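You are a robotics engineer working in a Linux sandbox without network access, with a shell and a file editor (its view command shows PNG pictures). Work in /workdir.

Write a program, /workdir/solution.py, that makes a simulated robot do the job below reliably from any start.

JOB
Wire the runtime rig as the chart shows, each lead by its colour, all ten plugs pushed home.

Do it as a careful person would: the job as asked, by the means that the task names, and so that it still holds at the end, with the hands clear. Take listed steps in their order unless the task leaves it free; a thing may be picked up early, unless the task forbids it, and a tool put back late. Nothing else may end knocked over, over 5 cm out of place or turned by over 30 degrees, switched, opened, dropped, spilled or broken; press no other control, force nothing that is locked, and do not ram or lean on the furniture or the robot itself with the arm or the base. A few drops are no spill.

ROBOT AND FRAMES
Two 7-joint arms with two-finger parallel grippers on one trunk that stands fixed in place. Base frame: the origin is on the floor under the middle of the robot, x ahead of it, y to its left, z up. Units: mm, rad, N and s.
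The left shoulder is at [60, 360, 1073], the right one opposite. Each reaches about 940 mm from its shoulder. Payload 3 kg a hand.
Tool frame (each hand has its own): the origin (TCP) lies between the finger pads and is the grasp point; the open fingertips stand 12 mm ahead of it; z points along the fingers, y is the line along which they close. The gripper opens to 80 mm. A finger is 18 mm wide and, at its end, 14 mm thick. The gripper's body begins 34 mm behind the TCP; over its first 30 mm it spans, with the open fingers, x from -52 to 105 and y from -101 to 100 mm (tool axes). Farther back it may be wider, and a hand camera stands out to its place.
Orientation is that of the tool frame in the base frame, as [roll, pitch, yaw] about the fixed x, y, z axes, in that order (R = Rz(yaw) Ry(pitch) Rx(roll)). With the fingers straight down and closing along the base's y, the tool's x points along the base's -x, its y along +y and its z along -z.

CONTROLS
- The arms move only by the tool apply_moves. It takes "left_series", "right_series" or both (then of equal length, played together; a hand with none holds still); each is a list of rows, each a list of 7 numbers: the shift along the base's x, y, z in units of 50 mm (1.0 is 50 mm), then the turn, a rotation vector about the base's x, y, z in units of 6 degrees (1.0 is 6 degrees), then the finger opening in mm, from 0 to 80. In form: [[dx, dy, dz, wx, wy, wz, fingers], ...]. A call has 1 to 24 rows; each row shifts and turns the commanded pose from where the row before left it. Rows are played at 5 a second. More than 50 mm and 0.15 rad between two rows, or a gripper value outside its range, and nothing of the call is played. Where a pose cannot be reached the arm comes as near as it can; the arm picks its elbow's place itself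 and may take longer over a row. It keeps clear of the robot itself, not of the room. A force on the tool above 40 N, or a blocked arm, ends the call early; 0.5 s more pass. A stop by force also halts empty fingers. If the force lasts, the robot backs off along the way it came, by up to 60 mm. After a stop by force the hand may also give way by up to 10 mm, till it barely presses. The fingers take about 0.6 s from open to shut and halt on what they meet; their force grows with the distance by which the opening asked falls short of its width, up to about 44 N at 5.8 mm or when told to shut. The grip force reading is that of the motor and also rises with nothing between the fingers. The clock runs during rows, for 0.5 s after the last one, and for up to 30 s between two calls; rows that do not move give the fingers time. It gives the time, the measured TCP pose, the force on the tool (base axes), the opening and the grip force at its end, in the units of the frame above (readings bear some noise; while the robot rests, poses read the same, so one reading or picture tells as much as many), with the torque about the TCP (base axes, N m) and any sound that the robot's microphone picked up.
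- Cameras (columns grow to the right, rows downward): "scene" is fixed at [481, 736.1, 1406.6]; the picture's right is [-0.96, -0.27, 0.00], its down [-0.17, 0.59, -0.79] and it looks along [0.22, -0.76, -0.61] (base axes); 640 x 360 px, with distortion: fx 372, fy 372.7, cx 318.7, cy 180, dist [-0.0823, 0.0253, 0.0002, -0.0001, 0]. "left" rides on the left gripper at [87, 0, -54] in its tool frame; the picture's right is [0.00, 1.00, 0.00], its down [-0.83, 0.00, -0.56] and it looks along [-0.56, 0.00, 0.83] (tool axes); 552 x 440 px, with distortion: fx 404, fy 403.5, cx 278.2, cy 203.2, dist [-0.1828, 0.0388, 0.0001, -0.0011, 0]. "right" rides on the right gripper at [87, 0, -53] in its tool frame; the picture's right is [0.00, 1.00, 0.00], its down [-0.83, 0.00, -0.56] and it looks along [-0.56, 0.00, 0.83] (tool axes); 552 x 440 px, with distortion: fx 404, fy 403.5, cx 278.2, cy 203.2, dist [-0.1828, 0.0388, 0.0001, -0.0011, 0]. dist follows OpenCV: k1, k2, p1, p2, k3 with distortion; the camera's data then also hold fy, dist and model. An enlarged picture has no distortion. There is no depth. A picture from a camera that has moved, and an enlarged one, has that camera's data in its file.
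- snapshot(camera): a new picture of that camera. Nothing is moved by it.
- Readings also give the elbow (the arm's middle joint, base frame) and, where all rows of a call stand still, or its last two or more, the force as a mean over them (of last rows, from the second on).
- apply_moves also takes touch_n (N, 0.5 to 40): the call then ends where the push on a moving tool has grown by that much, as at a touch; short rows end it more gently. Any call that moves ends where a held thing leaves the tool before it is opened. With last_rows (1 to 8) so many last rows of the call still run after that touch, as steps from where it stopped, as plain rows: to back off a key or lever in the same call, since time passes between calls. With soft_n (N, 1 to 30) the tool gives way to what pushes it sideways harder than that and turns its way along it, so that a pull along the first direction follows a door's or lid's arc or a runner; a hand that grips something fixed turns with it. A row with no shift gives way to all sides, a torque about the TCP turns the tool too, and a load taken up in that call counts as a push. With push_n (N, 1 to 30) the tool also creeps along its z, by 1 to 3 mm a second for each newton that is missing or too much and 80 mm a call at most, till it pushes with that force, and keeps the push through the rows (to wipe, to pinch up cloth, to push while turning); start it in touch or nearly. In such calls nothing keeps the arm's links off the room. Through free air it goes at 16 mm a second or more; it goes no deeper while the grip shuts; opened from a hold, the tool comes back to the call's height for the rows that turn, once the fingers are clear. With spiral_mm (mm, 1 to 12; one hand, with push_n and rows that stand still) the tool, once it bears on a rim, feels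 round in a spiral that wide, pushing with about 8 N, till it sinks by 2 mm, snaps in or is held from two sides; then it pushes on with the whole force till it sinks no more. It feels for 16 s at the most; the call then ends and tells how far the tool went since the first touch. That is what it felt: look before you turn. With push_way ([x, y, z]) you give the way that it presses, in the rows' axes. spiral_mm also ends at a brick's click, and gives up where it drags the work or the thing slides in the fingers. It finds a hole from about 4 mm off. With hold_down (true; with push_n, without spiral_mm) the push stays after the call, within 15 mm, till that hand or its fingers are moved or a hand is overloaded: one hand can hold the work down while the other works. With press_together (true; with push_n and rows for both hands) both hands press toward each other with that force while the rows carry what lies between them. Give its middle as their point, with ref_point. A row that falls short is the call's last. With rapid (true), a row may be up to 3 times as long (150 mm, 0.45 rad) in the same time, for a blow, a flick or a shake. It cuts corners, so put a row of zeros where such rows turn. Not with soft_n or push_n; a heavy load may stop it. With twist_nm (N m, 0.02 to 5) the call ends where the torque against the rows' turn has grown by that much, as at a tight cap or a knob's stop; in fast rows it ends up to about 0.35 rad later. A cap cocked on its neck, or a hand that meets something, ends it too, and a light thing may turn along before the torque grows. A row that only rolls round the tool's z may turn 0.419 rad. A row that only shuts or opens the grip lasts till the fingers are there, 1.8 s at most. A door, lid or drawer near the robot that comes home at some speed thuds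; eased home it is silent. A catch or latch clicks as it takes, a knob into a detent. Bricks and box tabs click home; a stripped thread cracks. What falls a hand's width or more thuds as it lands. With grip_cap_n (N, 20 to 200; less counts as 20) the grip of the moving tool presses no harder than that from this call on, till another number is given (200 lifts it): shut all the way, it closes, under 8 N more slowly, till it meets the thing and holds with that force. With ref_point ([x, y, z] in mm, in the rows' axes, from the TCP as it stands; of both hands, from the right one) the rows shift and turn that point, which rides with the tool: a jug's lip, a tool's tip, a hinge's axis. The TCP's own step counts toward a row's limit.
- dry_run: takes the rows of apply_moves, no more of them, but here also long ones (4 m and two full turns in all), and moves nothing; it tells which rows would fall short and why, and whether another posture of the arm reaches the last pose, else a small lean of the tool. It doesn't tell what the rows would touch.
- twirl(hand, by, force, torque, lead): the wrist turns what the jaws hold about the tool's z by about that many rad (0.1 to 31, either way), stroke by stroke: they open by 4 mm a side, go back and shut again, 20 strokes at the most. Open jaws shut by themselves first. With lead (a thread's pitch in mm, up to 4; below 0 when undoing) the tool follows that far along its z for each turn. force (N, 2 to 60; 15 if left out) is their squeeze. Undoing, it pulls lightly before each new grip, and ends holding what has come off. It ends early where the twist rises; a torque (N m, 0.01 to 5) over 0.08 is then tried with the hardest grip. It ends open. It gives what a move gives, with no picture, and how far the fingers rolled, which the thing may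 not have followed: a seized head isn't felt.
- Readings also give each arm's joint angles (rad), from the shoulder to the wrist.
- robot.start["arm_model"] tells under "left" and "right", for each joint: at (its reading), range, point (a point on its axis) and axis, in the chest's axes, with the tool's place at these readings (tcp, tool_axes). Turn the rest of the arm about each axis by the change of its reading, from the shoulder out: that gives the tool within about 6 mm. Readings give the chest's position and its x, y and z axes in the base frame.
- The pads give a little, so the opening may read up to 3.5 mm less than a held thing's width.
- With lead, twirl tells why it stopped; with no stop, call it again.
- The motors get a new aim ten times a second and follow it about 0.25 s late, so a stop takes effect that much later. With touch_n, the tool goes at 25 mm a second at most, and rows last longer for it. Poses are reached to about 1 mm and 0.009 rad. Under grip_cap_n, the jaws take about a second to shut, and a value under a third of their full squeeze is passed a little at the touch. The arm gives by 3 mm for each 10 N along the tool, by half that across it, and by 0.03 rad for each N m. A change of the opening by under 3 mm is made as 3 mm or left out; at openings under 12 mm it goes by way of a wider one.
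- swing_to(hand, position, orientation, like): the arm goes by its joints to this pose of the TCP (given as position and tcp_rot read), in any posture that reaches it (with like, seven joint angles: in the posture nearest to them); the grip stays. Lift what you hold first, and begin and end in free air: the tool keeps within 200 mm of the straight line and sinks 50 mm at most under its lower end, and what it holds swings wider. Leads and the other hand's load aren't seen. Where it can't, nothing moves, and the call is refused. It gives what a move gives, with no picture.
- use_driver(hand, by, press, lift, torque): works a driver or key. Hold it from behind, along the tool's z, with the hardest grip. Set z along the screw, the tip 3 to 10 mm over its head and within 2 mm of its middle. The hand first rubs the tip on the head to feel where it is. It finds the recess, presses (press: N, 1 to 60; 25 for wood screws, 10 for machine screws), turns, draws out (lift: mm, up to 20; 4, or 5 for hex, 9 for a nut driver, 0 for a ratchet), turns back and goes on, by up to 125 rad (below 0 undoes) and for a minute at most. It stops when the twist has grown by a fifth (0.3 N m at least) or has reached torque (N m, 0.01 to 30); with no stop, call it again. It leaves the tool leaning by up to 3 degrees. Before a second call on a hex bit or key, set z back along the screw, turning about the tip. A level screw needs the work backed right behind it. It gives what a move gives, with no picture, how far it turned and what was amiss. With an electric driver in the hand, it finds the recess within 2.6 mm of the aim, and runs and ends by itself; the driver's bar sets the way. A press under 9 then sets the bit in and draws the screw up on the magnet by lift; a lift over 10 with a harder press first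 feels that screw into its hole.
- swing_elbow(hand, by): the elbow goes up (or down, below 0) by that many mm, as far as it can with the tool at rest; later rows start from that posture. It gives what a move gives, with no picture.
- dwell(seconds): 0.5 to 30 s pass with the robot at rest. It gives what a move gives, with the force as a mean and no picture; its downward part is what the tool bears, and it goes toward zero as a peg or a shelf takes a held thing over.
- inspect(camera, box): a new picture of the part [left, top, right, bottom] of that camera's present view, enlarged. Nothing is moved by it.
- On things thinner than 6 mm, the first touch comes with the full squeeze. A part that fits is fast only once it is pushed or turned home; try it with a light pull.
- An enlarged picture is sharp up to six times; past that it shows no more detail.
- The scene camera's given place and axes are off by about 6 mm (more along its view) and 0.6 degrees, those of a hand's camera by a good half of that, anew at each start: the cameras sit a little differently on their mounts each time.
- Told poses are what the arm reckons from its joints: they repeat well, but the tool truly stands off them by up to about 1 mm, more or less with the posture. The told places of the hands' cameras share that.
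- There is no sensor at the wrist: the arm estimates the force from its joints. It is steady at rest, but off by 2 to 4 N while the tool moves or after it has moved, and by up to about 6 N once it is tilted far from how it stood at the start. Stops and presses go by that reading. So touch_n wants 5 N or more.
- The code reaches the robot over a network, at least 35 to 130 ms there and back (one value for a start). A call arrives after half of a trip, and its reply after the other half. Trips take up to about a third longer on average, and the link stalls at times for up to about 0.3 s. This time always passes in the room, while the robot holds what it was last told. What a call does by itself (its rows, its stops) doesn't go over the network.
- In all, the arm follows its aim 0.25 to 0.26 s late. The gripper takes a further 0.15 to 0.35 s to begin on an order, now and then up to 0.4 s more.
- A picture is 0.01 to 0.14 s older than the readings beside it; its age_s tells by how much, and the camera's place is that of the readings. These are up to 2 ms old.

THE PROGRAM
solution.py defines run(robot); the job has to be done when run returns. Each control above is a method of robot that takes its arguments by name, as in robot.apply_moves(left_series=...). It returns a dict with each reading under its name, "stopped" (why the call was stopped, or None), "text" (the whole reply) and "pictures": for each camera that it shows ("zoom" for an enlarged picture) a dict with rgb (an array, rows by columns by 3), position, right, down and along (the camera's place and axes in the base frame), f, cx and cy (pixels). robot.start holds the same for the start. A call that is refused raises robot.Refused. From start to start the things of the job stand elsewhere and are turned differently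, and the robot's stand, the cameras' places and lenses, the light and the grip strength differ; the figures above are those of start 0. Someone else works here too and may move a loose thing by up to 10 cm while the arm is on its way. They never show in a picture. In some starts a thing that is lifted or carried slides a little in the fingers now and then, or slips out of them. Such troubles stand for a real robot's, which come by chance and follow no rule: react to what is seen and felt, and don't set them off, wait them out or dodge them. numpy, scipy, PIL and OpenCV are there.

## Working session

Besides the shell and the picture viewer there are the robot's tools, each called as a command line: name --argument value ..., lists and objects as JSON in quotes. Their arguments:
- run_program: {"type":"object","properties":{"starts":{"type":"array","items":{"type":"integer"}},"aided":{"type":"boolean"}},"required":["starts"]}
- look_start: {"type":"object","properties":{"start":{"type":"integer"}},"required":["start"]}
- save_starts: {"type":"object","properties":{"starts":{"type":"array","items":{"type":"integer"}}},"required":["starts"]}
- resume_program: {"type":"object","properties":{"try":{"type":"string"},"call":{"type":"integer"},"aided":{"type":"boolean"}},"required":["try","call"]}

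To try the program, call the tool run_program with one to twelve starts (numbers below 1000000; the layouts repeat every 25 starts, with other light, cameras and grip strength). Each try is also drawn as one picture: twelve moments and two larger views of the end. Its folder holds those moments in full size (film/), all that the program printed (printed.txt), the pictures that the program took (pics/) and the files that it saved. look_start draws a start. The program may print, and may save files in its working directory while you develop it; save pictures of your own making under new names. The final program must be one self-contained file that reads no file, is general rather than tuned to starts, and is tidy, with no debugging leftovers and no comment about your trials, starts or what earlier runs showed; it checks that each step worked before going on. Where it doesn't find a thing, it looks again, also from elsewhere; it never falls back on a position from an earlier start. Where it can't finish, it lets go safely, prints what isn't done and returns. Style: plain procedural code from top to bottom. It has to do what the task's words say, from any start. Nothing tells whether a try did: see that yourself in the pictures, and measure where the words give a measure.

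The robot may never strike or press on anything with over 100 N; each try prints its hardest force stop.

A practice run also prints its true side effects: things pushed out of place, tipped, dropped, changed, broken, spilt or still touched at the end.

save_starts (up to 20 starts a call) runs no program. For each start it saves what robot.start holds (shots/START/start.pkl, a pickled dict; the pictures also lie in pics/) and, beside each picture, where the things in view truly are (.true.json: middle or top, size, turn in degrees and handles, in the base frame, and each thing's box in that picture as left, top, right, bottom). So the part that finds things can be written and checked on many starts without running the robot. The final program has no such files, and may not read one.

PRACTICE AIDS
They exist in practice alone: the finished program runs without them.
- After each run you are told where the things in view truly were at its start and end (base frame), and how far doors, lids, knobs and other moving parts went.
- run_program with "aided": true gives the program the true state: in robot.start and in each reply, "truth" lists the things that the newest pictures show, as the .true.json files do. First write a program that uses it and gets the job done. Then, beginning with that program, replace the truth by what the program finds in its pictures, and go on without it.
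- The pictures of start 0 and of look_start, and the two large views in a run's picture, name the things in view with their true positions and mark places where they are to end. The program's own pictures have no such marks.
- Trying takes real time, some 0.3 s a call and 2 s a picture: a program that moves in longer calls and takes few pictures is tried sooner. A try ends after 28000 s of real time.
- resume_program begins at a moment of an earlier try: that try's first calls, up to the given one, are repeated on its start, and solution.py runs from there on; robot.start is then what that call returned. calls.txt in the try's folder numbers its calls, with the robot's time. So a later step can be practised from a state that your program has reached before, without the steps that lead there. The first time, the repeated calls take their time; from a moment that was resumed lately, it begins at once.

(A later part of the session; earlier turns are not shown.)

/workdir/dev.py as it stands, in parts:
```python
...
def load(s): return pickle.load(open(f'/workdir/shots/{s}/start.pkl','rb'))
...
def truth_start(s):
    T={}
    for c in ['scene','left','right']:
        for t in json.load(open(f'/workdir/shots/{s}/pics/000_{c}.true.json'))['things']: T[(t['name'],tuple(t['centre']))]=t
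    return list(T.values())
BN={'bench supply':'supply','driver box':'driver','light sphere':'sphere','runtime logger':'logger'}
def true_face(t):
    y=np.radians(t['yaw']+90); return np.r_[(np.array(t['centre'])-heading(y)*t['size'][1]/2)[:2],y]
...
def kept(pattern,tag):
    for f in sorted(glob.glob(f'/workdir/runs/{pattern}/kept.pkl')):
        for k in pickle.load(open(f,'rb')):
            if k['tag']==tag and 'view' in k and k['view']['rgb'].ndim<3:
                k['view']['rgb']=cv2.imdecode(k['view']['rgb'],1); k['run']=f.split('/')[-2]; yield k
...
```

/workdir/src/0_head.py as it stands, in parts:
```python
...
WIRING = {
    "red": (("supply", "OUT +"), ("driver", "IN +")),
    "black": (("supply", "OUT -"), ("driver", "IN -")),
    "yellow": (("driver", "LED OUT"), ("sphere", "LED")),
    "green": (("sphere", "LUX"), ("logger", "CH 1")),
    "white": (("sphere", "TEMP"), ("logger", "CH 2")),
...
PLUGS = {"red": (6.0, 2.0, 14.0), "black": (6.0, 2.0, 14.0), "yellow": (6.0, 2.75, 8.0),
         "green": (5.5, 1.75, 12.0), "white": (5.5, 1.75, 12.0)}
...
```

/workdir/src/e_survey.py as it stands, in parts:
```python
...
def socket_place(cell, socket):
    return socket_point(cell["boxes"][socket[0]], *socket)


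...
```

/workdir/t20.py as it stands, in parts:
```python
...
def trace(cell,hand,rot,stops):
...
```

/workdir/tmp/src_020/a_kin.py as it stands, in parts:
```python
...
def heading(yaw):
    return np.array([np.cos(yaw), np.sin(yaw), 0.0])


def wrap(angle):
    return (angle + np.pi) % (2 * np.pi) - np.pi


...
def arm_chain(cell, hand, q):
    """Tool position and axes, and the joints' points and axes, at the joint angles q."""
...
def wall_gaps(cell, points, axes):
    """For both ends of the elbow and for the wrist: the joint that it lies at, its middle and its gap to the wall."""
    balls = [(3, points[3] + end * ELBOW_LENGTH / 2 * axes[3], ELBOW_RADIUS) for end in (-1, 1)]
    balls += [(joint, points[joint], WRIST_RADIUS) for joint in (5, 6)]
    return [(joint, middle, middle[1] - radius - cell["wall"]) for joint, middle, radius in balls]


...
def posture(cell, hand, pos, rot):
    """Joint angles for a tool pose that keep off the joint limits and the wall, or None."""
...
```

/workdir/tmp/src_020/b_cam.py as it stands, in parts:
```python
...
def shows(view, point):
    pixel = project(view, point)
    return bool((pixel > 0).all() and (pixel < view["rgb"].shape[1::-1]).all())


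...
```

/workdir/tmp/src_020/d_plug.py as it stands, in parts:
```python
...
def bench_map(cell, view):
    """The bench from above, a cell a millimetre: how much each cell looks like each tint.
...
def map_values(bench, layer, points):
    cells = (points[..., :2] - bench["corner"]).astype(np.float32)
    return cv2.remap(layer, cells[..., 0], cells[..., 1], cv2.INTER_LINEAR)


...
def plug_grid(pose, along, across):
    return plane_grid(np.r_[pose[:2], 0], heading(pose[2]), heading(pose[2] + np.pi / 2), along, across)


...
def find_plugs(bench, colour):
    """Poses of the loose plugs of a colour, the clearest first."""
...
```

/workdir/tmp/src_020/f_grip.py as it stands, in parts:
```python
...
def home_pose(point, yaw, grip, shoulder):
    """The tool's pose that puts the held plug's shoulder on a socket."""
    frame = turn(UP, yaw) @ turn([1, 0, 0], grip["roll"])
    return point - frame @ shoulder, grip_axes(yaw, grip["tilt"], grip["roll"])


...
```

```bash
cd /workdir && cat t24.py | head -40; ls shots/0 shots/0/pics; cat dev.py; cat ev.py; cat km2.py; cat lg.sh rg.sh
```

```text
from dev import *
R={}
for k in kept('018_*','final'):
    n=k['name']; T=[t for t in k['truth'] if BN.get(t['name'])==n]
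    if not T: continue
    tf=true_face(T[0]); p=k['cell']['boxes'][n]
    b,s=fit_face(k['view'],n,[p+heading(p[2])*d+UP*t for d in range(-10,42) for t in np.arange(-.15,.16,.05)],50)
    R.setdefault(n,[]).append(np.r_[b[:2]-tf[:2],np.degrees(b[2]-tf[2]),s])
for n in R: print(n,np.min(R[n],0),np.max(R[n],0))
import dev
def log(*a): print('   ',{n:((p*[1,1,57.3]).round(1).tolist(),round(s,2)) for n,(p,s) in a[1].items()})
dev.log=log
for run in sorted(glob.glob('runs/018_start*')):
    print(run)
    for pat,names in (('002_left',HANDS['left']),('00[4-9]_right',HANDS['right'])):
        f=sorted(glob.glob(f'{run}/pics/{pat}.png'))[0][:-4]
        find_faces(corrected(picture(f),np.zeros(6)),names)
shots/0:
pics
start.pkl

shots/0/pics:
000_left.json
000_left.png
000_left.true.json
000_right.json
000_right.png
000_right.true.json
000_scene.json
000_scene.png
000_scene.true.json
import glob,json,pickle,time,os
for _f in sorted(glob.glob('/workdir/src/*.py')): exec(compile(open(_f).read(),_f,'exec'))
def load(s): return pickle.load(open(f'/workdir/shots/{s}/start.pkl','rb'))
def save(n,im): cv2.imwrite(n,np.ascontiguousarray(np.clip(im,0,255).astype(np.uint8)[:,:,::-1]))
def truth_start(s):
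    T={}
    for c in ['scene','left','right']:
        for t in json.load(open(f'/workdir/shots/{s}/pics/000_{c}.true.json'))['things']: T[(t['name'],tuple(t['centre']))]=t
    return list(T.values())
BN={'bench supply':'supply','driver box':'driver','light sphere':'sphere','runtime logger':'logger'}
def true_face(t):
    y=np.radians(t['yaw']+90); return np.r_[(np.array(t['centre'])-heading(y)*t['size'][1]/2)[:2],y]
np.set_printoptions(precision=2,suppress=True,linewidth=200)
def surveys():
    for f in sorted(glob.glob('/workdir/runs/*/survey.pkl'),key=lambda f:(f.split('/')[-2][:3],int(f.split('start')[1].split('/')[0]))):
        yield f.split('/')[-2],pickle.load(open(f,'rb'))
def picture(path):
    p=json.load(open(path+'.json')); p={k:(np.array(v) if isinstance(v,list) else v) for k,v in p.items()}
    p['rgb']=cv2.imread(path+'.png')[:,:,::-1].copy(); return p
def hand_view(path,opening=40,fix=np.zeros(6)):
    v=corrected(picture(path),fix)
    cam=np.array([[0,1,0],[-.83,0,-.56],[-.56,0,.83]]).T
    u,_,w=np.linalg.svd(np.stack([v['right'],v['down'],v['along']],1)@np.linalg.inv(cam)); rot=u@w
    return dict(v,tool=(v['position']-rot@np.array([87,0,-54]),rot),opening=opening)
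SC=[]
def kept(pattern,tag):
    for f in sorted(glob.glob(f'/workdir/runs/{pattern}/kept.pkl')):
        for k in pickle.load(open(f,'rb')):
            if k['tag']==tag and 'view' in k and k['view']['rgb'].ndim<3:
                k['view']['rgb']=cv2.imdecode(k['view']['rgb'],1); k['run']=f.split('/')[-2]; yield k
def log(*a): pass
def keep(*a,**k): pass
# ev.py GLOB...: one line of events per run
import glob,re,sys
for pat in sys.argv[1:]:
  for f in sorted(glob.glob(f'/workdir/runs/{pat}/log.txt'),key=lambda f:int(f.split('start')[1].split('/')[0])):
    out=[];cur='';skip=False
    for l in open(f):
        n=l[1:l.index(']')] if l.startswith('[') else ''
        m=re.search(r'\] (SHIFT|DRAG|PULL) (\w+)',l)
        if m:
            if cur: out.append(cur)
            cur=('S' if m[1]=='SHIFT' else 'P' if m[1]=='PULL' else 'R' if "'rise'" in l else 'T')+m[2][0]; skip=m[1]!='SHIFT'
        elif re.search(r'\] (seek|lanes)',l) and cur: out.append(cur); cur=''
        elif 'SWEEP' in l: cur+='~'
        elif 'DRAW' in l: cur+='<'
        elif 'close []' in l or 'replan None' in l: cur+='?'*('?' not in cur)
        elif 'SNAGGED' in l or re.search(r'foreign ([1-9]\d\.|\d+\.\d+ .*\(19\))',l): cur+='#'*('#' not in cur)
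        elif 'spiral' in l: cur+='@'
        elif 'PRESS' in l: cur+='p'
        elif 'NO ENTRY' in l or 'LOST' in l: cur+='!'
        elif '!!' in l or 'travel' in l or 'BOX S' in l: cur+='*'*('*' not in cur)
        elif 'MISS' in l and 'MISSING' not in l:
            out.append(cur+('' if skip else 'X')+f'({n})'); cur=''; skip=False
        elif 'PLUGGED' in l: out.append(cur+l.split('PLUGGED ')[1][0]); cur=''
    print(f.split('/')[-2].replace('_start',':'),' '.join(out),cur)
# km2.py COLS SCALE RUN:call[:tag] ... -> montage (nearest kept view) in tmp/a.png
import sys; from dev import *
cols,scale=int(sys.argv[1]),float(sys.argv[2]); ims=[]; KK={}; run=None
for a in sys.argv[3:]:
    if 'start' in a: run=a; KK[run]=pickle.load(open(f'/workdir/runs/{run}/kept.pkl','rb')); continue
    c,_,tag=a.partition(':')
    k=min((k for k in KK[run] if not tag or k['tag']==tag),key=lambda k:abs(k['call']-int(c)))
    im=cv2.resize(cv2.imdecode(k['view']['rgb'],1),(int(552*scale),int(440*scale)),interpolation=cv2.INTER_AREA)
    cv2.putText(im,f"{run.split('start')[1]}: {k['call']} {k['tag']}",(4,14),0,.5,(255,255,0),1); ims.append(im)
while len(ims)%cols: ims.append(ims[0]*0)
save('/workdir/tmp/a.png',np.vstack([np.hstack(ims[i:i+cols]) for i in range(0,len(ims),cols)]))
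#!/bin/bash
# lg.sh RUN : condensed log
grep -E "MISS|DRAG|DRAW|SNAG|SHIFT|SWEEP|BACKED|NO ENTRY|boot|MISSING|LOST|!!|not near|travel|PLUGGED|PRESS|BOX S|spiral|foreign [1-9]|foreign.*19" runs/$1/log.txt | sed -E "s/'thickness': \([^)]*\), //; s/'//g" | cut -c1-${2:-170}
#!/bin/bash
# rg.sh RUN FROM TO [width]: log lines of these calls
awk -v a=$2 -v b=$3 '{n=substr($1,2)+0} n>=a && n<=b' runs/$1/log.txt | grep -v checkpoint | sed -E "s/'thickness': \([^)]*\), //; s/'//g; s/False//g" | cut -c1-${4:-150}
```

```bash
cd /workdir && ls runs | tr '\n' ' '; du -sh runs; df -h . | tail -1; python3 ev.py 'runs/020*'
```

```text
002_start1 004_start0 005_start0 006_start0 007_start0 008_start0 009_start0 009_start1 010_start10 010_start11 010_start12 010_start13 010_start2 010_start3 010_start4 010_start5 010_start6 010_start7 010_start8 010_start9 011_start5 012_start5 013_start0 013_start12 013_start5 013_start7 014_start100 014_start103 014_start5 014_start7 015_start14 015_start15 015_start16 015_start17 015_start18 015_start7 016_start18 017_start18 018_start15 018_start18 018_start19 018_start2 018_start20 018_start21 018_start22 018_start23 018_start24 018_start7 019_start19 020_start1 020_start10 020_start11 020_start12 020_start13 020_start19 020_start21 020_start22 020_start4 020_start6 020_start8 020_start9 2.2G	runs
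/dev/vda        252G  3.8G   78G   5% /
```

```bash
cd /workdir && python3 ev.py '020*' '018*'; cat > t27.py <<'E'
from dev import *
for s in range(25):
    T=truth_start(s)
    B={BN[t['name']]:true_face(t) for t in T if t['name'] in BN}
    if 'logger' not in B: print(s,'no logger'); continue
    y0=B['logger'][1]; x0=np.max([b[0] for b in B.values()])
    out=[]
    for c in WIRING:
        P=[t for t in T if t['name']==c+' plug']
        P.sort(key=lambda t:-t['centre'][1])
        out.append(c[0]+' '+' '.join(f"{t['centre'][1]-y0:4.0f}/{x0-t['centre'][0]:3.0f}/{(t['yaw']+270)%360-180:3.0f}" for t in P))
    print(f'{s:2d}',' | '.join(out))
E
python3 t27.py; python3 - <<'E'
import json
T=json.load(open('/workdir/shots/0/pics/000_scene.true.json'))['things']
print([t['name'] for t in T]); print(T[-1])
E
```

```text
020:1 r r b b y Ry(246) ?X(251) Sy~X(268) Ry(281) w w ~<g g 
020:4 Sb r r b b y y w w ~<#<X(351) ~<g g 
020:6 Sb Sb r <r b ~b Sw Sw y y w w #X(402) ~X(419) ~#X(445) g @pg Tg(560) ~g 
020:8 r r b b y y w ~X(300) w ~#X(353) ~#X(375) ~<#<X(397) * * * * * * * * * * * * * * * * * * * 
020:9 r r b <b y y w w <g g 
020:10 Sb r r b @pb y y Sg w *X(371) *X(389) w g Tg(468) g <b 
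020:11 Sb r r b ~<b y y w w ~g ~X(398) ~g 
020:12 r r b b y y w w ~g g 
020:13 Sb Sb r r b b y y Sg w w ~g Tg(386) ~X(401) 
020:19 Sb r r b b y y w w Sg*?X(346) g g 
020:21 r r b b y y w w #X(343) pg ~g 
020:22 Sb r r b b ~y ~y w w ~g g 
018:2 Sb?X(19) Sb?X(24) Sb r r b <b y ~X(223) ?X(228) ?X(233) Ty(252) ~<y Sg w X(351) X(361) X(371) Tw(384) <w g Rg(468) g 
018:7 r r b <b y Ty(234) <y pw w <g pg pp
018:15 Sb r r b b y y ~w <w ~g g 
018:18 r r ~b ~b y y Sg w w g Rg(350) Rg(363) g 
018:19 Sb r r b b y y w *X(313) *X(322) *X(333) Sw*X(352) * w Sg*?X(406) g *X(458) g 
018:20 Sb Sb Sb r r @b ~<@b y y w w ~g g 
018:21 r r b b y y w w <#<*X(339) *X(354) X(375) ~@g <g 
018:22  
018:23 r r b b y y w w g <g p
018:24 Sb r r b b y y w w g <g 
0 no logger
 1 r  584/ 86/ -8  519/ 95/ -8 | b  424/ 98/ 14  357/ 87/ 16 | y  280/ 76/-22  219/ 95/-23 | g    1/ 84/-20  -61/106/-20 | w  163/ 49/-24  103/ 76/-24
2 no logger
3 no logger
4 no logger
 5 r  565/ 96/-23  504/121/-23 | b  395/ 91/-12  331/104/-12 | y  288/134/ 15  224/118/ 15 | g   -8/ 62/-29  -66/ 95/-29 | w  156/108/ 14   92/ 92/ 14
 6 r  462/112/-30  403/146/-30 | b  408/ 72/-12  343/ 85/-12 | y  292/139/ 12  234/131/ 12 | g   49/133/ 25  -11/106/ 25 | w  275/ 63/  5  209/ 57/  6
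7 no logger
 8 r  532/112/-21  470/136/-21 | b  410/132/ 14  346/116/ 14 | y  293/ 86/  8  228/ 77/  8 | g   53/147/ 26   -7/118/ 26 | w  259/180/-26  199/208/-25
9 no logger
10 no logger
11 r  554/ 96/-31  497/130/-31 | b  396/ 21/  6  333/ 22/  3 | y  279/ 56/-21  225/ 69/-19 | g  130/131/  9   65/120/  9 | w  165/ 24/ -1   99/ 26/ -1
12 r  588/105/ 27  529/ 75/ 27 | b  405/122/ 36  366/ 86/ 34 | y  300/ 82/-19  241/111/-22 | g   34/116/-32  -22/152/-32 | w  191/119/ -5  125/125/ -5
13 r  530/151/ 16  466/132/ 16 | b  415/ 68/ -1  349/ 69/ -1 | y  310/ 83/-10  245/ 95/-10 | g   63/105/ 12   -1/ 91/ 12 | w  258/186/-22  196/210/-22
14 no logger
15 r  579/ 92/ 15  515/ 74/ 15 | b  447/ 83/ -7  382/ 92/ -7 | y  287/ 94/ 11  223/ 82/ 11 | g   55/119/ -9  -10/129/ -9 | w  250/165/-16  187/183/-16
16 r  577/ 63/-13  512/ 78/-13 | b  422/ 86/ -3  356/ 89/ -3 | y  279/102/ -8  213/117/ -9 | g   63/116/ -2   -3/118/ -2 | w  223/ 25/-16  159/ 42/-14
17 no logger
18 no logger
19 r  460/133/ 14  396/117/ 14 | b  446/ 18/ -4  381/ 22/ -4 | y  308/ 46/-26  249/ 75/-26 | g   33/139/-15  -31/156/-14 | w  187/ 86/-26  127/115/-26
20 r  585/116/  9  521/106/ 10 | b  429/101/-33  375/139/-35 | y  282/ 97/ -6  217/105/ -6 | g   48/110/ -2  -18/113/ -2 | w  185/ 73/  2  119/ 71/  2
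21 r  588/ 48/-15  525/ 65/-15 | b  441/ 77/-18  378/ 98/-18 | y  274/ 99/ 17  210/ 79/ 17 | g   25/118/ 34  -30/ 81/ 34 | w  170/ 21/  1  104/ 20/  1
22 r  561/ 66/-14  497/ 82/-14 | b  427/ 69/-17  363/ 88/-17 | y  283/ 51/  8  217/ 42/  8 | g   34/117/ -9  -31/127/ -9 | w  202/146/ 24  141/120/ 24
23 r  616/ 54/ 14  552/ 38/ 14 | b  451/ 73/-17  388/ 93/-17 | y  303/103/  7  237/ 95/  7 | g  138/135/  7   72/127/  7 | w  152/ 20/-25   93/ 48/-25
24 r  544/ 35/ -6  478/ 42/ -6 | b  430/ 77/-29  372/109/-29 | y  312/130/ 18  249/110/ 18 | g  118/141/-14   54/157/-14 | w  168/ 52/-15  104/ 69/-15
['black lead', 'black plug', 'black plug', 'red lead', 'red plug', 'red plug', 'yellow lead', 'yellow plug', 'yellow plug', 'green lead', 'green plug', 'green plug', 'white lead', 'white plug', 'white plug', 'bench supply']
{'name': 'bench supply', 'centre': [850.0, 304.0, 795.0], 'size': [125.0, 170.0, 110.0], 'yaw': -79.0, 'tilt': 0, 'foot_top_z': [740.0, 850.0], 'box': [149, 211, 255, 296]}
```

```bash
cd /workdir && python3 km2.py 3 1.0 020_start1 8:lanes 100:lanes 170:seek 208:seek 248:seek 283:seek && cp tmp/a.png tmp/a1.png && python3 km2.py 3 1.0 020_start8 335:seek 020_start4 335:seek 020_start6 385:seek 020_start13 335:seek 376:seek 403:seek && cp tmp/a.png tmp/a2.png
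```

```text
(no output)
```

View /workdir/tmp/a1.png

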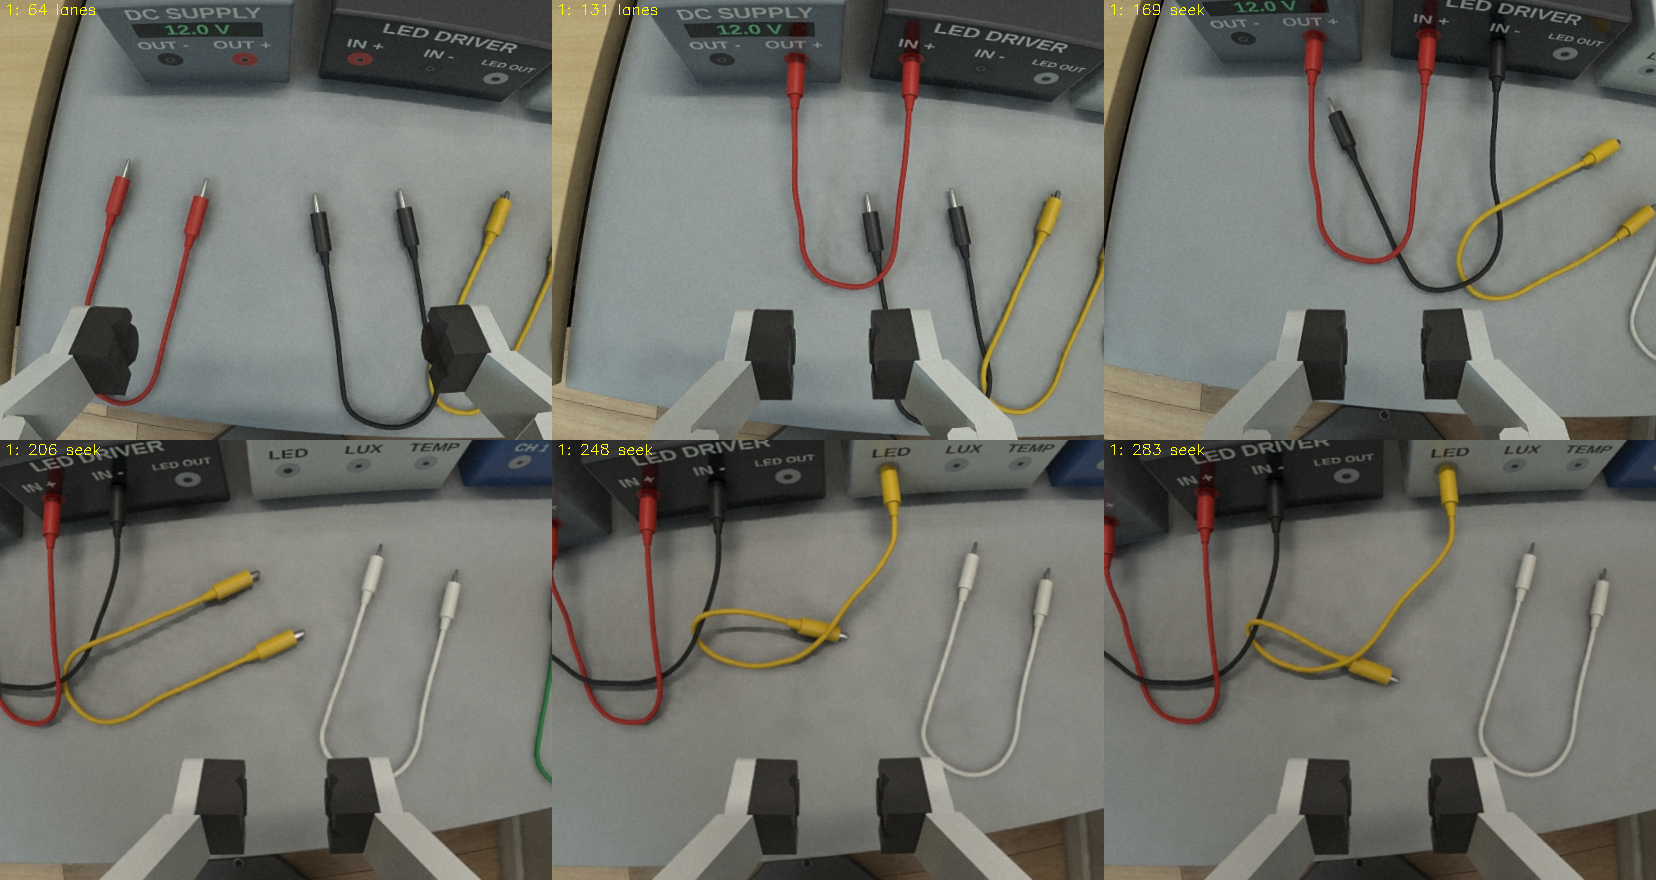

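View /workdir/tmp/a2.png

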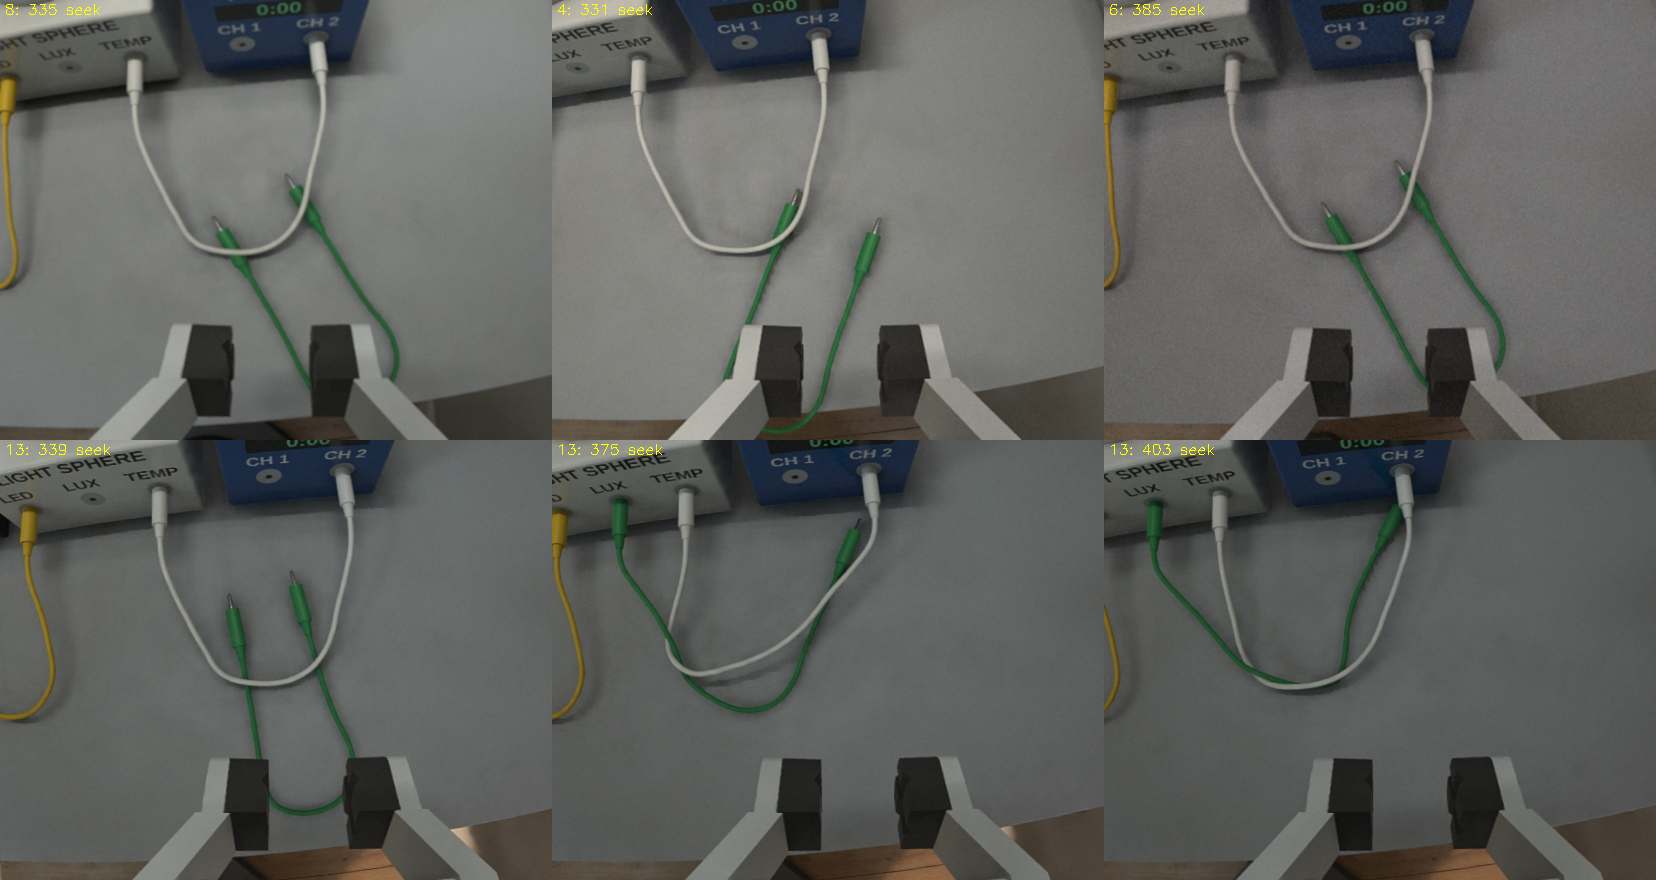

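```bash
cd /workdir && cat t12.py; ./rg.sh 020_start8 333 345 260; ./rg.sh 020_start1 246 285 230 | grep -v push
```

```text
import sys; from dev import *
import dev; dev.log=lambda *a: None
ims=[]
for a in sys.argv[1:]:
    run,call=a.split(':')
    for k in kept(run,'seek'):
        if k['call']!=int(call): continue
        cell=k['cell']; cell['misses']=[]; v=k['view']; b=bench_map(cell,v); t=time.time(); im=v['rgb'].copy()
        plugs=[dict(p,bench=b) for p in find_plugs(b,k['colour'])[:len(open_sockets(cell,k['colour']))]]
        P=lambda p: tuple(project(v,np.r_[p[:2],746]).astype(int))
        for c,p,s in (pairings(cell,k['colour'],plugs) if plugs else ()):
            g=plan_grip(cell,p,s); sh=plan_shift(cell,p,free_spots(cell,p,s)); d=plan_drag(cell,p)
            f=lambda g: g and {x:(np.round(y,2).tolist() if not isinstance(y,str) else y) for x,y in g.items() if x in('tilt','back','skew','cost','hand','pull','rise')}
            print(a,s,round(c,1),p['pose']*[1,1,57.3],'\n  grip',f(g),'\n  shift',f(sh),'\n  drag',f(d),round(time.time()-t,1))
            for q in cable_course(p): cv2.circle(im,P(q),1,(255,0,255),-1)
            if d: q=grasp_pose(d['pose'],d)[0]; cv2.arrowedLine(im,P(q),P(q+d['pull']),(0,255,255),2)
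            if sh: cv2.arrowedLine(im,P(grasp_pose(sh['pose'],sh)[0]),P(sh['aim'][0]),(255,128,0),1)
        ims.append(cv2.resize(im,None,fx=.75,fy=.75,interpolation=cv2.INTER_AREA))
while len(ims)%3: ims.append(ims[0]*0)
save('/workdir/tmp/a.png',np.vstack([np.hstack(ims[i:i+3]) for i in range(0,len(ims),3)]))
[335] seek green -211 [[542.1, -181.5, 26.4, 77.9], [569.5, -240.3, 25.3, 75.7]] true [[544, -181, 746, 27, 0], [572, -239, 746, 26, 0]]
[335] plan green (logger, CH 1) 0.0 [[569.5, -240.3, 25.3, 75.7]] {tilt: 0.66, back: 20.0, skew: -0.35, opening: 30.76, cost: 4.58, roll: 0.0, hand: right}
[335] plan green (sphere, LUX) 1.7 [[542.1, -181.5, 26.4, 77.9]] {tilt: 0.56, back: 20.0, skew: 0.0, opening: 23.5, cost: 2.88, roll: 0.0, hand: right}
[338] close [[543.1, -180.7, 26.4, 82.4], [577.4, -236.5, -152.2, 53.2]] true [[544, -181, 746, 27, 0], [572, -239, 746, 26, 0]]
[338] replan {tilt: 0.56, back: 23.0, skew: 0.0, opening: 17.5, cost: 2.61, roll: 0.0, hand: right}
[338] SWEEP [((8.659001729521743), 28), ((9.601832783552702), 32), ((10.800018163619075), 36)]
[344] down [0.5 0.7 2.4] [0.4, -0.3, 8.4] 
[246] MISS
[248] seek yellow -100 [[629.2, -98.7, -110.2, 76.7]] true [[628, -100, 751, -124, -21], [726, -162, 782, -2, 1]]
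[248] plan yellow (driver, LED OUT) 0.0 [[629.2, -98.7, -110.2, 76.7]] {tilt: 0.56, back: 20.0, skew: 0.35, opening: 25.82, cost: 15.27, roll: 0.0, hand: right}
[251] close [[627.2, -98.5, -103.6, 67.0]] true [[628, -100, 751, -124, -21], [726, -162, 782, -2, 1]]
[251] replan None
[251] MISS
[253] seek yellow -99 [[629.5, -98.8, -110.2, 74.9]] true [[628, -100, 751, -124, -21], [726, -162, 782, -2, 1]]
[253] plan yellow (driver, LED OUT) 0.0 [[629.5, -98.8, -110.2, 74.9]] {tilt: 0.56, back: 20.0, skew: 0.35, opening: 25.82, cost: 20.72, roll: 0.0, hand: right}
[253] SHIFT yellow [[629.5, -98.8, -110.2, 74.9]] {tilt: 0.38, back: 4.0, skew: 0.35, opening: 25.82, cost: 8.86, hand: right, aim: [662.0, -80.0, 756.0]}
[256] close [[627.0, -98.3, -103.1, 62.0]] true [[628, -100, 751, -124, -21], [726, -162, 782, -2, 1]]
[256] replan {tilt: 0.38, back: 4.0, skew: 0.35, opening: 25.82, cost: 9.59, hand: right, aim: [662.0, -80.0, 756.0]}
[258] SWEEP [((8.400006696682816), -28), ((9.60000733755463), -32), ((10.800007955799284), -36)]
[264] down [-0.3 0.1 0.2] [-0.9, -1.5, 0.5] 
[266] shut 0.0 [-0.8, -1.4, 0.0] 0.3
[268] MISS
[270] seek yellow -99 [[666.4, -96.0, -85.3, 88.2]] true [[665, -98, 751, -98, -21], [726, -162, 782, -2, 1]]
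[270] plan yellow (driver, LED OUT) 0.0 [[666.4, -96.0, -85.3, 88.2]] None
[270] DRAG yellow [[666.4, -96.0, -85.3, 88.2]] {tilt: 0.77, back: 15.0, skew: 0.0, rise: 0.0, opening: 0.0, pull: [-65.0, -0.0], cost: 7.33, hand: right}
[275] down [ 0.2 -0.3 0.6] [-1.7, 0.1, -0.1] 
[277] shut 0.0 [-1.1, -0.6, 0.4] 0.2
[278] dragged [-63.5  0.1  1.6] 
[281] MISS
[283] seek yellow -96 [] true [[597, -91, 750, -141, -17], [726, -162, 782, -3, 1]]
[285] seek yellow -6 [] true [[597, -91, 750, -141, -17], [726, -162, 782, -3, 1]]
```

```bash
cd /workdir && cat > t28.py <<'E'
# undetected plugs: all seek/close views where a true loose plug (in view) is not detected
import sys; from dev import *
import dev
def tp(k):
    c=k['colour']; out=[]
    for t in k['truth']:
        if t['name']==c+' plug' and t['centre'][2]<770:
            y=np.radians(t['yaw']+90); out.append(np.r_[(np.array(t['centre'])+heading(y)*(6-PLUGS[c][2]/2))[:2],y])
    return out
n=0;miss=[];false=[]
for pat in sys.argv[1:]:
  for tag in ('seek','close'):
    for k in kept(pat,tag):
        b=bench_map(k['cell'],k['view']); F=find_plugs(b,k['colour']); T=tp(k)
        for t in T:
            vis=map_values(b,b['doubt'],plug_grid(t,np.arange(-27,15.),np.arange(-5,6.))).mean()<0.3 and shows(k['view'],np.r_[t[:2],746])
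            if not vis: continue
            n+=1
            if not any(np.linalg.norm(f['pose'][:2]-t[:2])<9 and abs(wrap(f['pose'][2]-t[2]))<.45 for f in F): miss.append((k['run'],k['call'],tag,k['colour']))
        for f in F:
            if not any(np.linalg.norm(f['pose'][:2]-t[:2])<9 and abs(wrap(f['pose'][2]-t[2]))<.45 for t in T): false.append((k['run'],k['call'],tag,k['colour'],round(float(f['likeness']),2),any(np.linalg.norm(f['pose'][:2]-t[:2])<12 for t in T)))
print(n,'missed',len(miss)); [print('  ',*m) for m in miss]; print('false',len(false)); [print('  ',*m) for m in false]
E
time python3 t28.py '020*' 2>&1 | tail -70; python3 km2.py 3 1.0 020_start8 170:lanes 250:lanes 020_start13 200:lanes
```

```text
Still running in the background as job /tmp/bash_jobs.1000/7da5f6f1f0da (pid 7456).
```

```bash
cat /tmp/bash_jobs.1000/7da5f6f1f0da/stdout /tmp/bash_jobs.1000/7da5f6f1f0da/stderr | cut -c1-100
```

```text
   020_start19 344 seek green
   020_start19 348 seek green
   020_start19 350 seek green
   020_start19 352 seek green
   020_start21 154 seek black
   020_start21 156 seek black
   020_start6 73 seek red
   020_start6 73 seek red
   020_start6 562 seek green
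   020_start8 241 seek white
   020_start8 401 seek green
   020_start8 403 seek green
   020_start8 409 seek green
   020_start8 409 seek green
   020_start8 415 seek green
   020_start8 415 seek green
   020_start8 433 seek green
   020_start8 433 seek green
   020_start8 435 seek green
   020_start8 435 seek green
   020_start8 437 seek green
   020_start8 437 seek green
   020_start8 439 seek green
   020_start8 445 seek green
   020_start8 445 seek green
   020_start8 451 seek green
   020_start8 451 seek green
   020_start8 469 seek green
   020_start8 469 seek green
   020_start8 471 seek green
   020_start8 471 seek green
   020_start8 473 seek green
   020_start8 473 seek green
   020_start8 475 seek green
   020_start8 481 seek green
   020_start8 481 seek green
   020_start8 487 seek green
   020_start8 487 seek green
   020_start10 139 close black
   020_start10 427 close green
   020_start11 219 close yellow
   020_start12 94 close black
   020_start13 37 close black
   020_start13 254 close green
   020_start13 342 close green
   020_start21 331 close green
   020_start22 126 close black
   020_start4 356 close green
   020_start6 54 close black
   020_start6 407 close green
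   020_start6 424 close green
   020_start8 246 close white
   020_start8 338 close green
false 16
   020_start1 370 seek green 0.67 True
   020_start12 90 seek black 0.54 False
   020_start13 375 seek green 0.53 False
   020_start13 388 seek green 0.54 False
   020_start19 340 seek green 0.66 True
   020_start19 342 seek green 0.63 True
   020_start21 328 seek green 0.68 False
   020_start22 365 seek green 0.54 False
   020_start6 73 seek red 0.58 True
   020_start6 385 seek green 0.66 False
   020_start8 108 seek black 0.52 False
   020_start8 355 seek green 0.6 False
   020_start13 254 close green 0.64 True
   020_start21 331 close green 0.66 True
   020_start4 356 close green 0.62 True
   020_start8 338 close green 0.53 True

real	17m5.907s
user	20m29.806s
sys	0m10.650s
```

View /workdir/tmp/a.png

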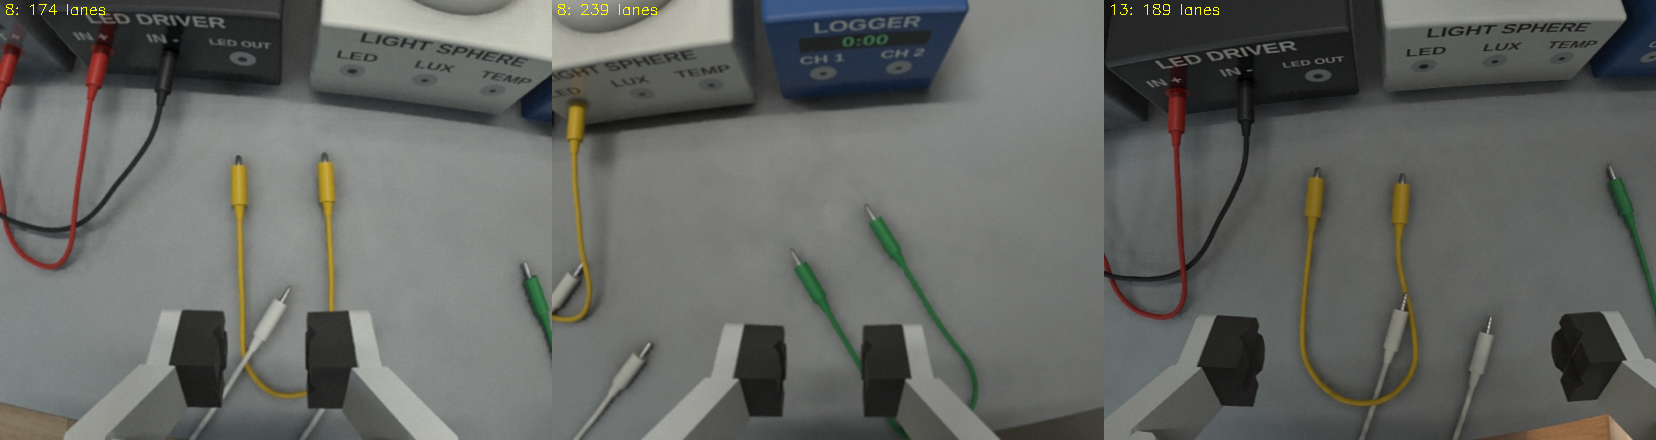

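```bash
cd /workdir && python3 km2.py 4 0.8 020_start1 370:seek 020_start19 340:seek 020_start21 328:seek 154:seek 020_start6 73:seek 562:seek 020_start10 371:close 427:close; ./rg.sh 020_start10 364 392 200 | grep -v push | cut -c1-220;  ./rg.sh 020_start19 336 354 200 | grep -v push
```

```text
[366] foreign 0.0 []
[367] !! STOP swing_to stopped (right hand): the arm was blocked (forearm on something outside); the commanded pose is now the measured one
[367] travel failed right [ 615.2 -121.4 815. ] [554.5 -77.6 806.8] stopped (right hand): the arm was blocked (forearm on something outside); the commanded pose is now the measured one
[368] !! STOP apply_moves stopped in row 3 (right hand): the arm was blocked; the commanded pose is now the measured one
[371] MISS
[373] seek white -70 [[559.7, -73.3, 72.9, 63.7]] true [[559, -72, 746, 74, -1], [678, -261, 782, 0, 1]]
[373] plan white (sphere, TEMP) 0.0 [[559.7, -73.3, 72.9, 63.7]] {tilt: 0.66, back: 23.0, skew: 0.0, opening: 23.5, cost: 0.86, roll: 0.0, hand: right}
[376] close [[558.8, -74.7, 73.0, 81.0]] true [[559, -72, 746, 74, -1], [678, -261, 782, 0, 1]]
[376] replan {tilt: 0.66, back: 23.0, skew: 0.0, opening: 23.5, cost: 0.95, roll: 0.0, hand: right}
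[379] down [-0.3 0.5 0.3] [1.6, -1.5, 4.3] 
[381] shut 9.9 [1.7, -1.3, 4.4] 0.4
[384] foreign 0.0 []
[385] !! STOP swing_to stopped (right hand): the arm was blocked (forearm on something outside); the commanded pose is now the measured one
[385] travel failed right [ 615. -121.5 815. ] [569.2 -81.9 805.6] stopped (right hand): the arm was blocked (forearm on something outside); the commanded pose is now the measured one
[386] !! STOP apply_moves stopped in row 3 (right hand): the arm was blocked; the commanded pose is now the measured one
[389] !! STOP apply_moves stopped in row 2 (right hand): the arm was blocked (forearm on something outside); the commanded pose is now the measure
[389] MISS
[391] seek white -73 [[576.6, -81.4, 66.6, 71.7]] true [[576, -80, 746, 67, -1], [678, -261, 782, 0, 1]]
[391] plan white (sphere, TEMP) 0.0 [[576.6, -81.4, 66.6, 71.7]] {tilt: 0.66, back: 23.0, skew: 0.17, opening: 26.84, cost: 2.27, roll: 0.0, hand: right}
[336] left [1.2, -2.3, 3.4]
[336] PLUGGED white (sphere, TEMP) 493.4
[340] seek green -279 [[512.1, -246.9, 165.5, 65.9]] true [[516, -248, 746, -14, 0], [499, -311, 746, -14, 0]]
[342] seek green -189 [[494.4, -309.5, 166.0, 62.5]] true [[516, -248, 746, -14, 0], [499, -311, 746, -14, 0]]
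[344] seek green -342 [] true [[516, -248, 746, -14, 0], [499, -311, 746, -14, 0]]
[344] plan green (logger, CH 1) 0.0 [[512.1, -246.9, 165.5, 65.9]] None
[344] plan green (sphere, LUX) 12 [[494.4, -309.5, 166.0, 62.5]] None
[344] SHIFT green [[512.1, -246.9, 165.5, 65.9]] {tilt: 0.0, back: 15.0, skew: 3.14, opening: 23.5, cost: 9.6, hand: left, aim: [579.0, -238.0, 753.0]}
[346] travel refused left [ 501.5 -244.1 808.2] it found no way there; nothing moved
[346] replan None
[346] MISS
[348] seek green -309 [[495.1, -310.0, -14.5, 91.7]] true [[516, -248, 746, -14, 0], [499, -311, 746, -14, 0]]
[350] seek green -219 [] true [[516, -248, 746, -14, 0], [499, -311, 746, -14, 0]]
[352] seek green -342 [] true [[516, -248, 746, -14, 0], [499, -311, 746, -14, 0]]
[352] plan green (logger, CH 1) 0.0 [[495.1, -310.0, -14.5, 91.7]] {tilt: 0.77, back: 23.0, skew: 0.0, opening: 23.5, cost: 0.01, roll: 0.0, hand: right}
```

View /workdir/tmp/a.png

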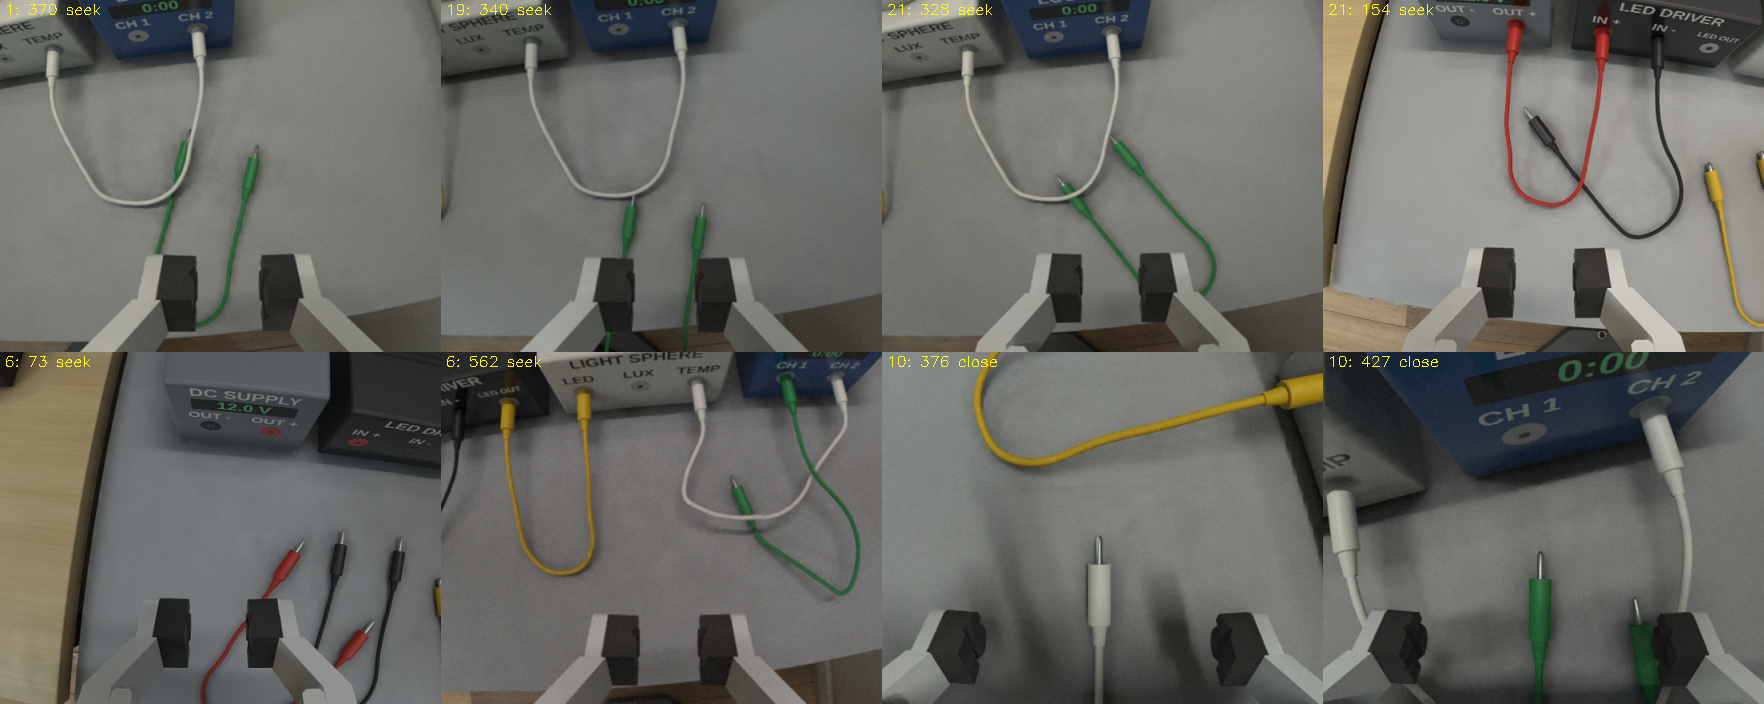

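```bash
cd /workdir && cat > t29.py <<'E'
from dev import *
run='020_start10'
tr={t['call']:t for t in pickle.load(open(f'runs/{run}/trace.pkl','rb'))}
cells=pickle.load(open(f'runs/{run}/cells.pkl','rb')); cell=cells[max(c for c in cells if c<367)]
print(cell['wall'],{n:p.round(0) for n,p in cell['boxes'].items()})
for c in (365,366,367,368,369,370,371,383,384,385,386,387,389,402,403,404):
    t=tr[c]; q=np.array(t['right_joint angles']); pos,rot,P,A=arm_chain(cell,'right',q)
    print(c,t['name'],q,np.array(t['right_position']).round(),'elb',P[3].round(),'wr',P[5].round(),np.round([g for *_,g in wall_gaps(cell,P,A)]),np.round(t['right_force']), bool(t['stopped']))
home,rot=home_pose(socket_place(cell,('sphere','TEMP')),cell['boxes']['sphere'][2],dict(tilt=.66,roll=0),np.array([23,0,-10]))
print(posture(cell,'right',np.array([615,-121.4,815]),rot))
print(cell['arms']['right']['point'],cell['arms']['right']['range'].T)
E
python3 t29.py; ls runs/020_start10 runs/020_start10/film; sed -n '360,372p' runs/020_start10/calls.txt | cut -c1-220
```

```text
-516.0355595097911 {'supply': array([689., 282.,   0.]), 'driver': array([690., 118.,   0.]), 'sphere': array([690., -67.,   0.]), 'logger': array([ 690., -233.,   -0.])}
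runs/020_start10:
calls.txt
cells.pkl
film
film.png
kept.pkl
log.txt
pics
printed.txt
solution.py
trace.pkl

runs/020_start10/film:
00_0s.png
01_31s.png
02_91s.png
03_126s.png
04_159s.png
05_202s.png
06_293s.png
07_372s.png
08_461s.png
09_571s.png
10_813s.png
11_921s.png
360 571.1 s apply_moves
361 572.6 s apply_moves
362 573.5 s apply_moves
363 575.1 s apply_moves
364 576.5 s apply_moves
365 576.6 s snapshot
366 576.8 s snapshot
367 579.5 s swing_to
368 581.6 s apply_moves
369 583.2 s apply_moves
370 584.9 s apply_moves
371 586.1 s apply_moves
372 588.4 s swing_toTraceback (most recent call last):
  File "/workdir/t29.py", line 7, in <module>
    t=tr[c]; q=np.array(t['right_joint angles']); pos,rot,P,A=arm_chain(cell,'right',q)
                        ~^^^^^^^^^^^^^^^^^^^^^^
KeyError: 'right_joint angles'
```

```bash
cd /workdir && sed -i "s/    t=tr\[c\]; q=/    t=tr[c]\n    if 'right_joint angles' not in t: continue\n    q=/; s/(365,366,/(364,/" t29.py && python3 t29.py
```

```text
-516.0355595097911 {'supply': array([689., 282.,   0.]), 'driver': array([690., 118.,   0.]), 'sphere': array([690., -67.,   0.]), 'logger': array([ 690., -233.,   -0.])}
364 apply_moves [-0.14  0.77  0.37  1.97 -1.99 -0.4  -2.27] [545. -79. 815.] elb [ 337. -371. 1246.] wr [ 562. -263.  943.] [ 35. 150. 168. 293.] [ 1. -1.  2.] False
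367 swing_to [-0.43  0.87  0.7   2.03 -2.13 -0.08 -2.11] [554. -78. 807.] elb [ 339. -430. 1229.] wr [ 545. -256.  943.] [-19.  85. 175. 300.] [ 1. -2.  2.] True
368 apply_moves [-0.43  0.94  0.7   1.99 -2.24 -0.05 -2.04] [554. -76. 784.] elb [ 348. -433. 1208.] wr [ 550. -251.  924.] [-21.  81. 180. 302.] [ 1. -0.  2.] True
369 apply_moves [-0.45  1.    0.72  1.97 -2.29 -0.02 -2.04] [554. -76. 767.] elb [ 354. -440. 1192.] wr [ 549. -253.  907.] [-27.  73. 178. 301.] [ 2. -1.  3.] True
370 apply_moves [-0.44  1.    0.71  1.97 -2.28 -0.02 -2.04] [554. -76. 766.] elb [ 354. -440. 1191.] wr [ 549. -252.  906.] [-27.  73. 179. 301.] [ 2. -1.  3.] False
371 apply_moves [-0.45  0.81  0.7   2.06 -2.21 -0.12 -2.01] [547. -91. 821.] elb [ 328. -431. 1247.] wr [ 545. -266.  963.] [-21.  86. 165. 286.] [ 1. -1.  3.] False
385 swing_to [-0.44  0.87  0.71  2.01 -2.19 -0.03 -1.96] [569. -82. 806.] elb [ 339. -431. 1228.] wr [ 553. -255.  949.] [-19.  84. 176. 298.] [ 2. -0.  2.] True
386 apply_moves [-0.46  0.95  0.73  1.98 -2.25  0.01 -1.96] [570. -82. 784.] elb [ 348. -440. 1206.] wr [ 553. -255.  927.] [-27.  74. 177. 298.] [ 1. -1.  3.] True
387 apply_moves [-0.45  0.98  0.73  1.97 -2.27  0.02 -1.96] [568. -78. 776.] elb [ 351. -440. 1199.] wr [ 553. -252.  919.] [-27.  72. 179. 301.] [ 0. -2.  2.] True
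389 apply_moves [-0.45  0.97  0.73  1.97 -2.27  0.02 -1.96] [568. -79. 777.] elb [ 350. -440. 1200.] wr [ 553. -252.  921.] [-27.  73. 179. 301.] [ 1. -1.  2.] True
403 swing_to [-0.01  0.58  0.38  2.09 -1.98  0.38 -1.01] [ 615. -122.  815.] elb [ 297. -332. 1296.] wr [ 526. -196. 1008.] [ 75. 187. 235. 310.] [1. 0. 2.] False
404 apply_moves [-0.    0.63  0.37  2.06 -2.05  0.4  -0.95] [ 615. -122.  792.] elb [ 309. -331. 1282.] wr [ 529. -193.  987.] [ 76. 188. 238. 310.] [1. 0. 4.] False
[-0.02  0.58  0.39  2.09 -1.99  0.39 -1.01]
[[  60.  -360.     0. ]
 [  60.  -360.     0. ]
 [  52.8 -360.9  315.9]
 [ 133.5 -344.3  317.8]
 [ 507.2 -267.7  224. ]
 [ 507.2 -267.7  224. ]
 [ 593.5 -250.1  117.1]] [[-2.86 -1.73 -2.86  0.1  -2.86 -0.58 -3.65]
 [ 2.86  1.73  2.86  3.04  2.86  3.12  2.08]]
```

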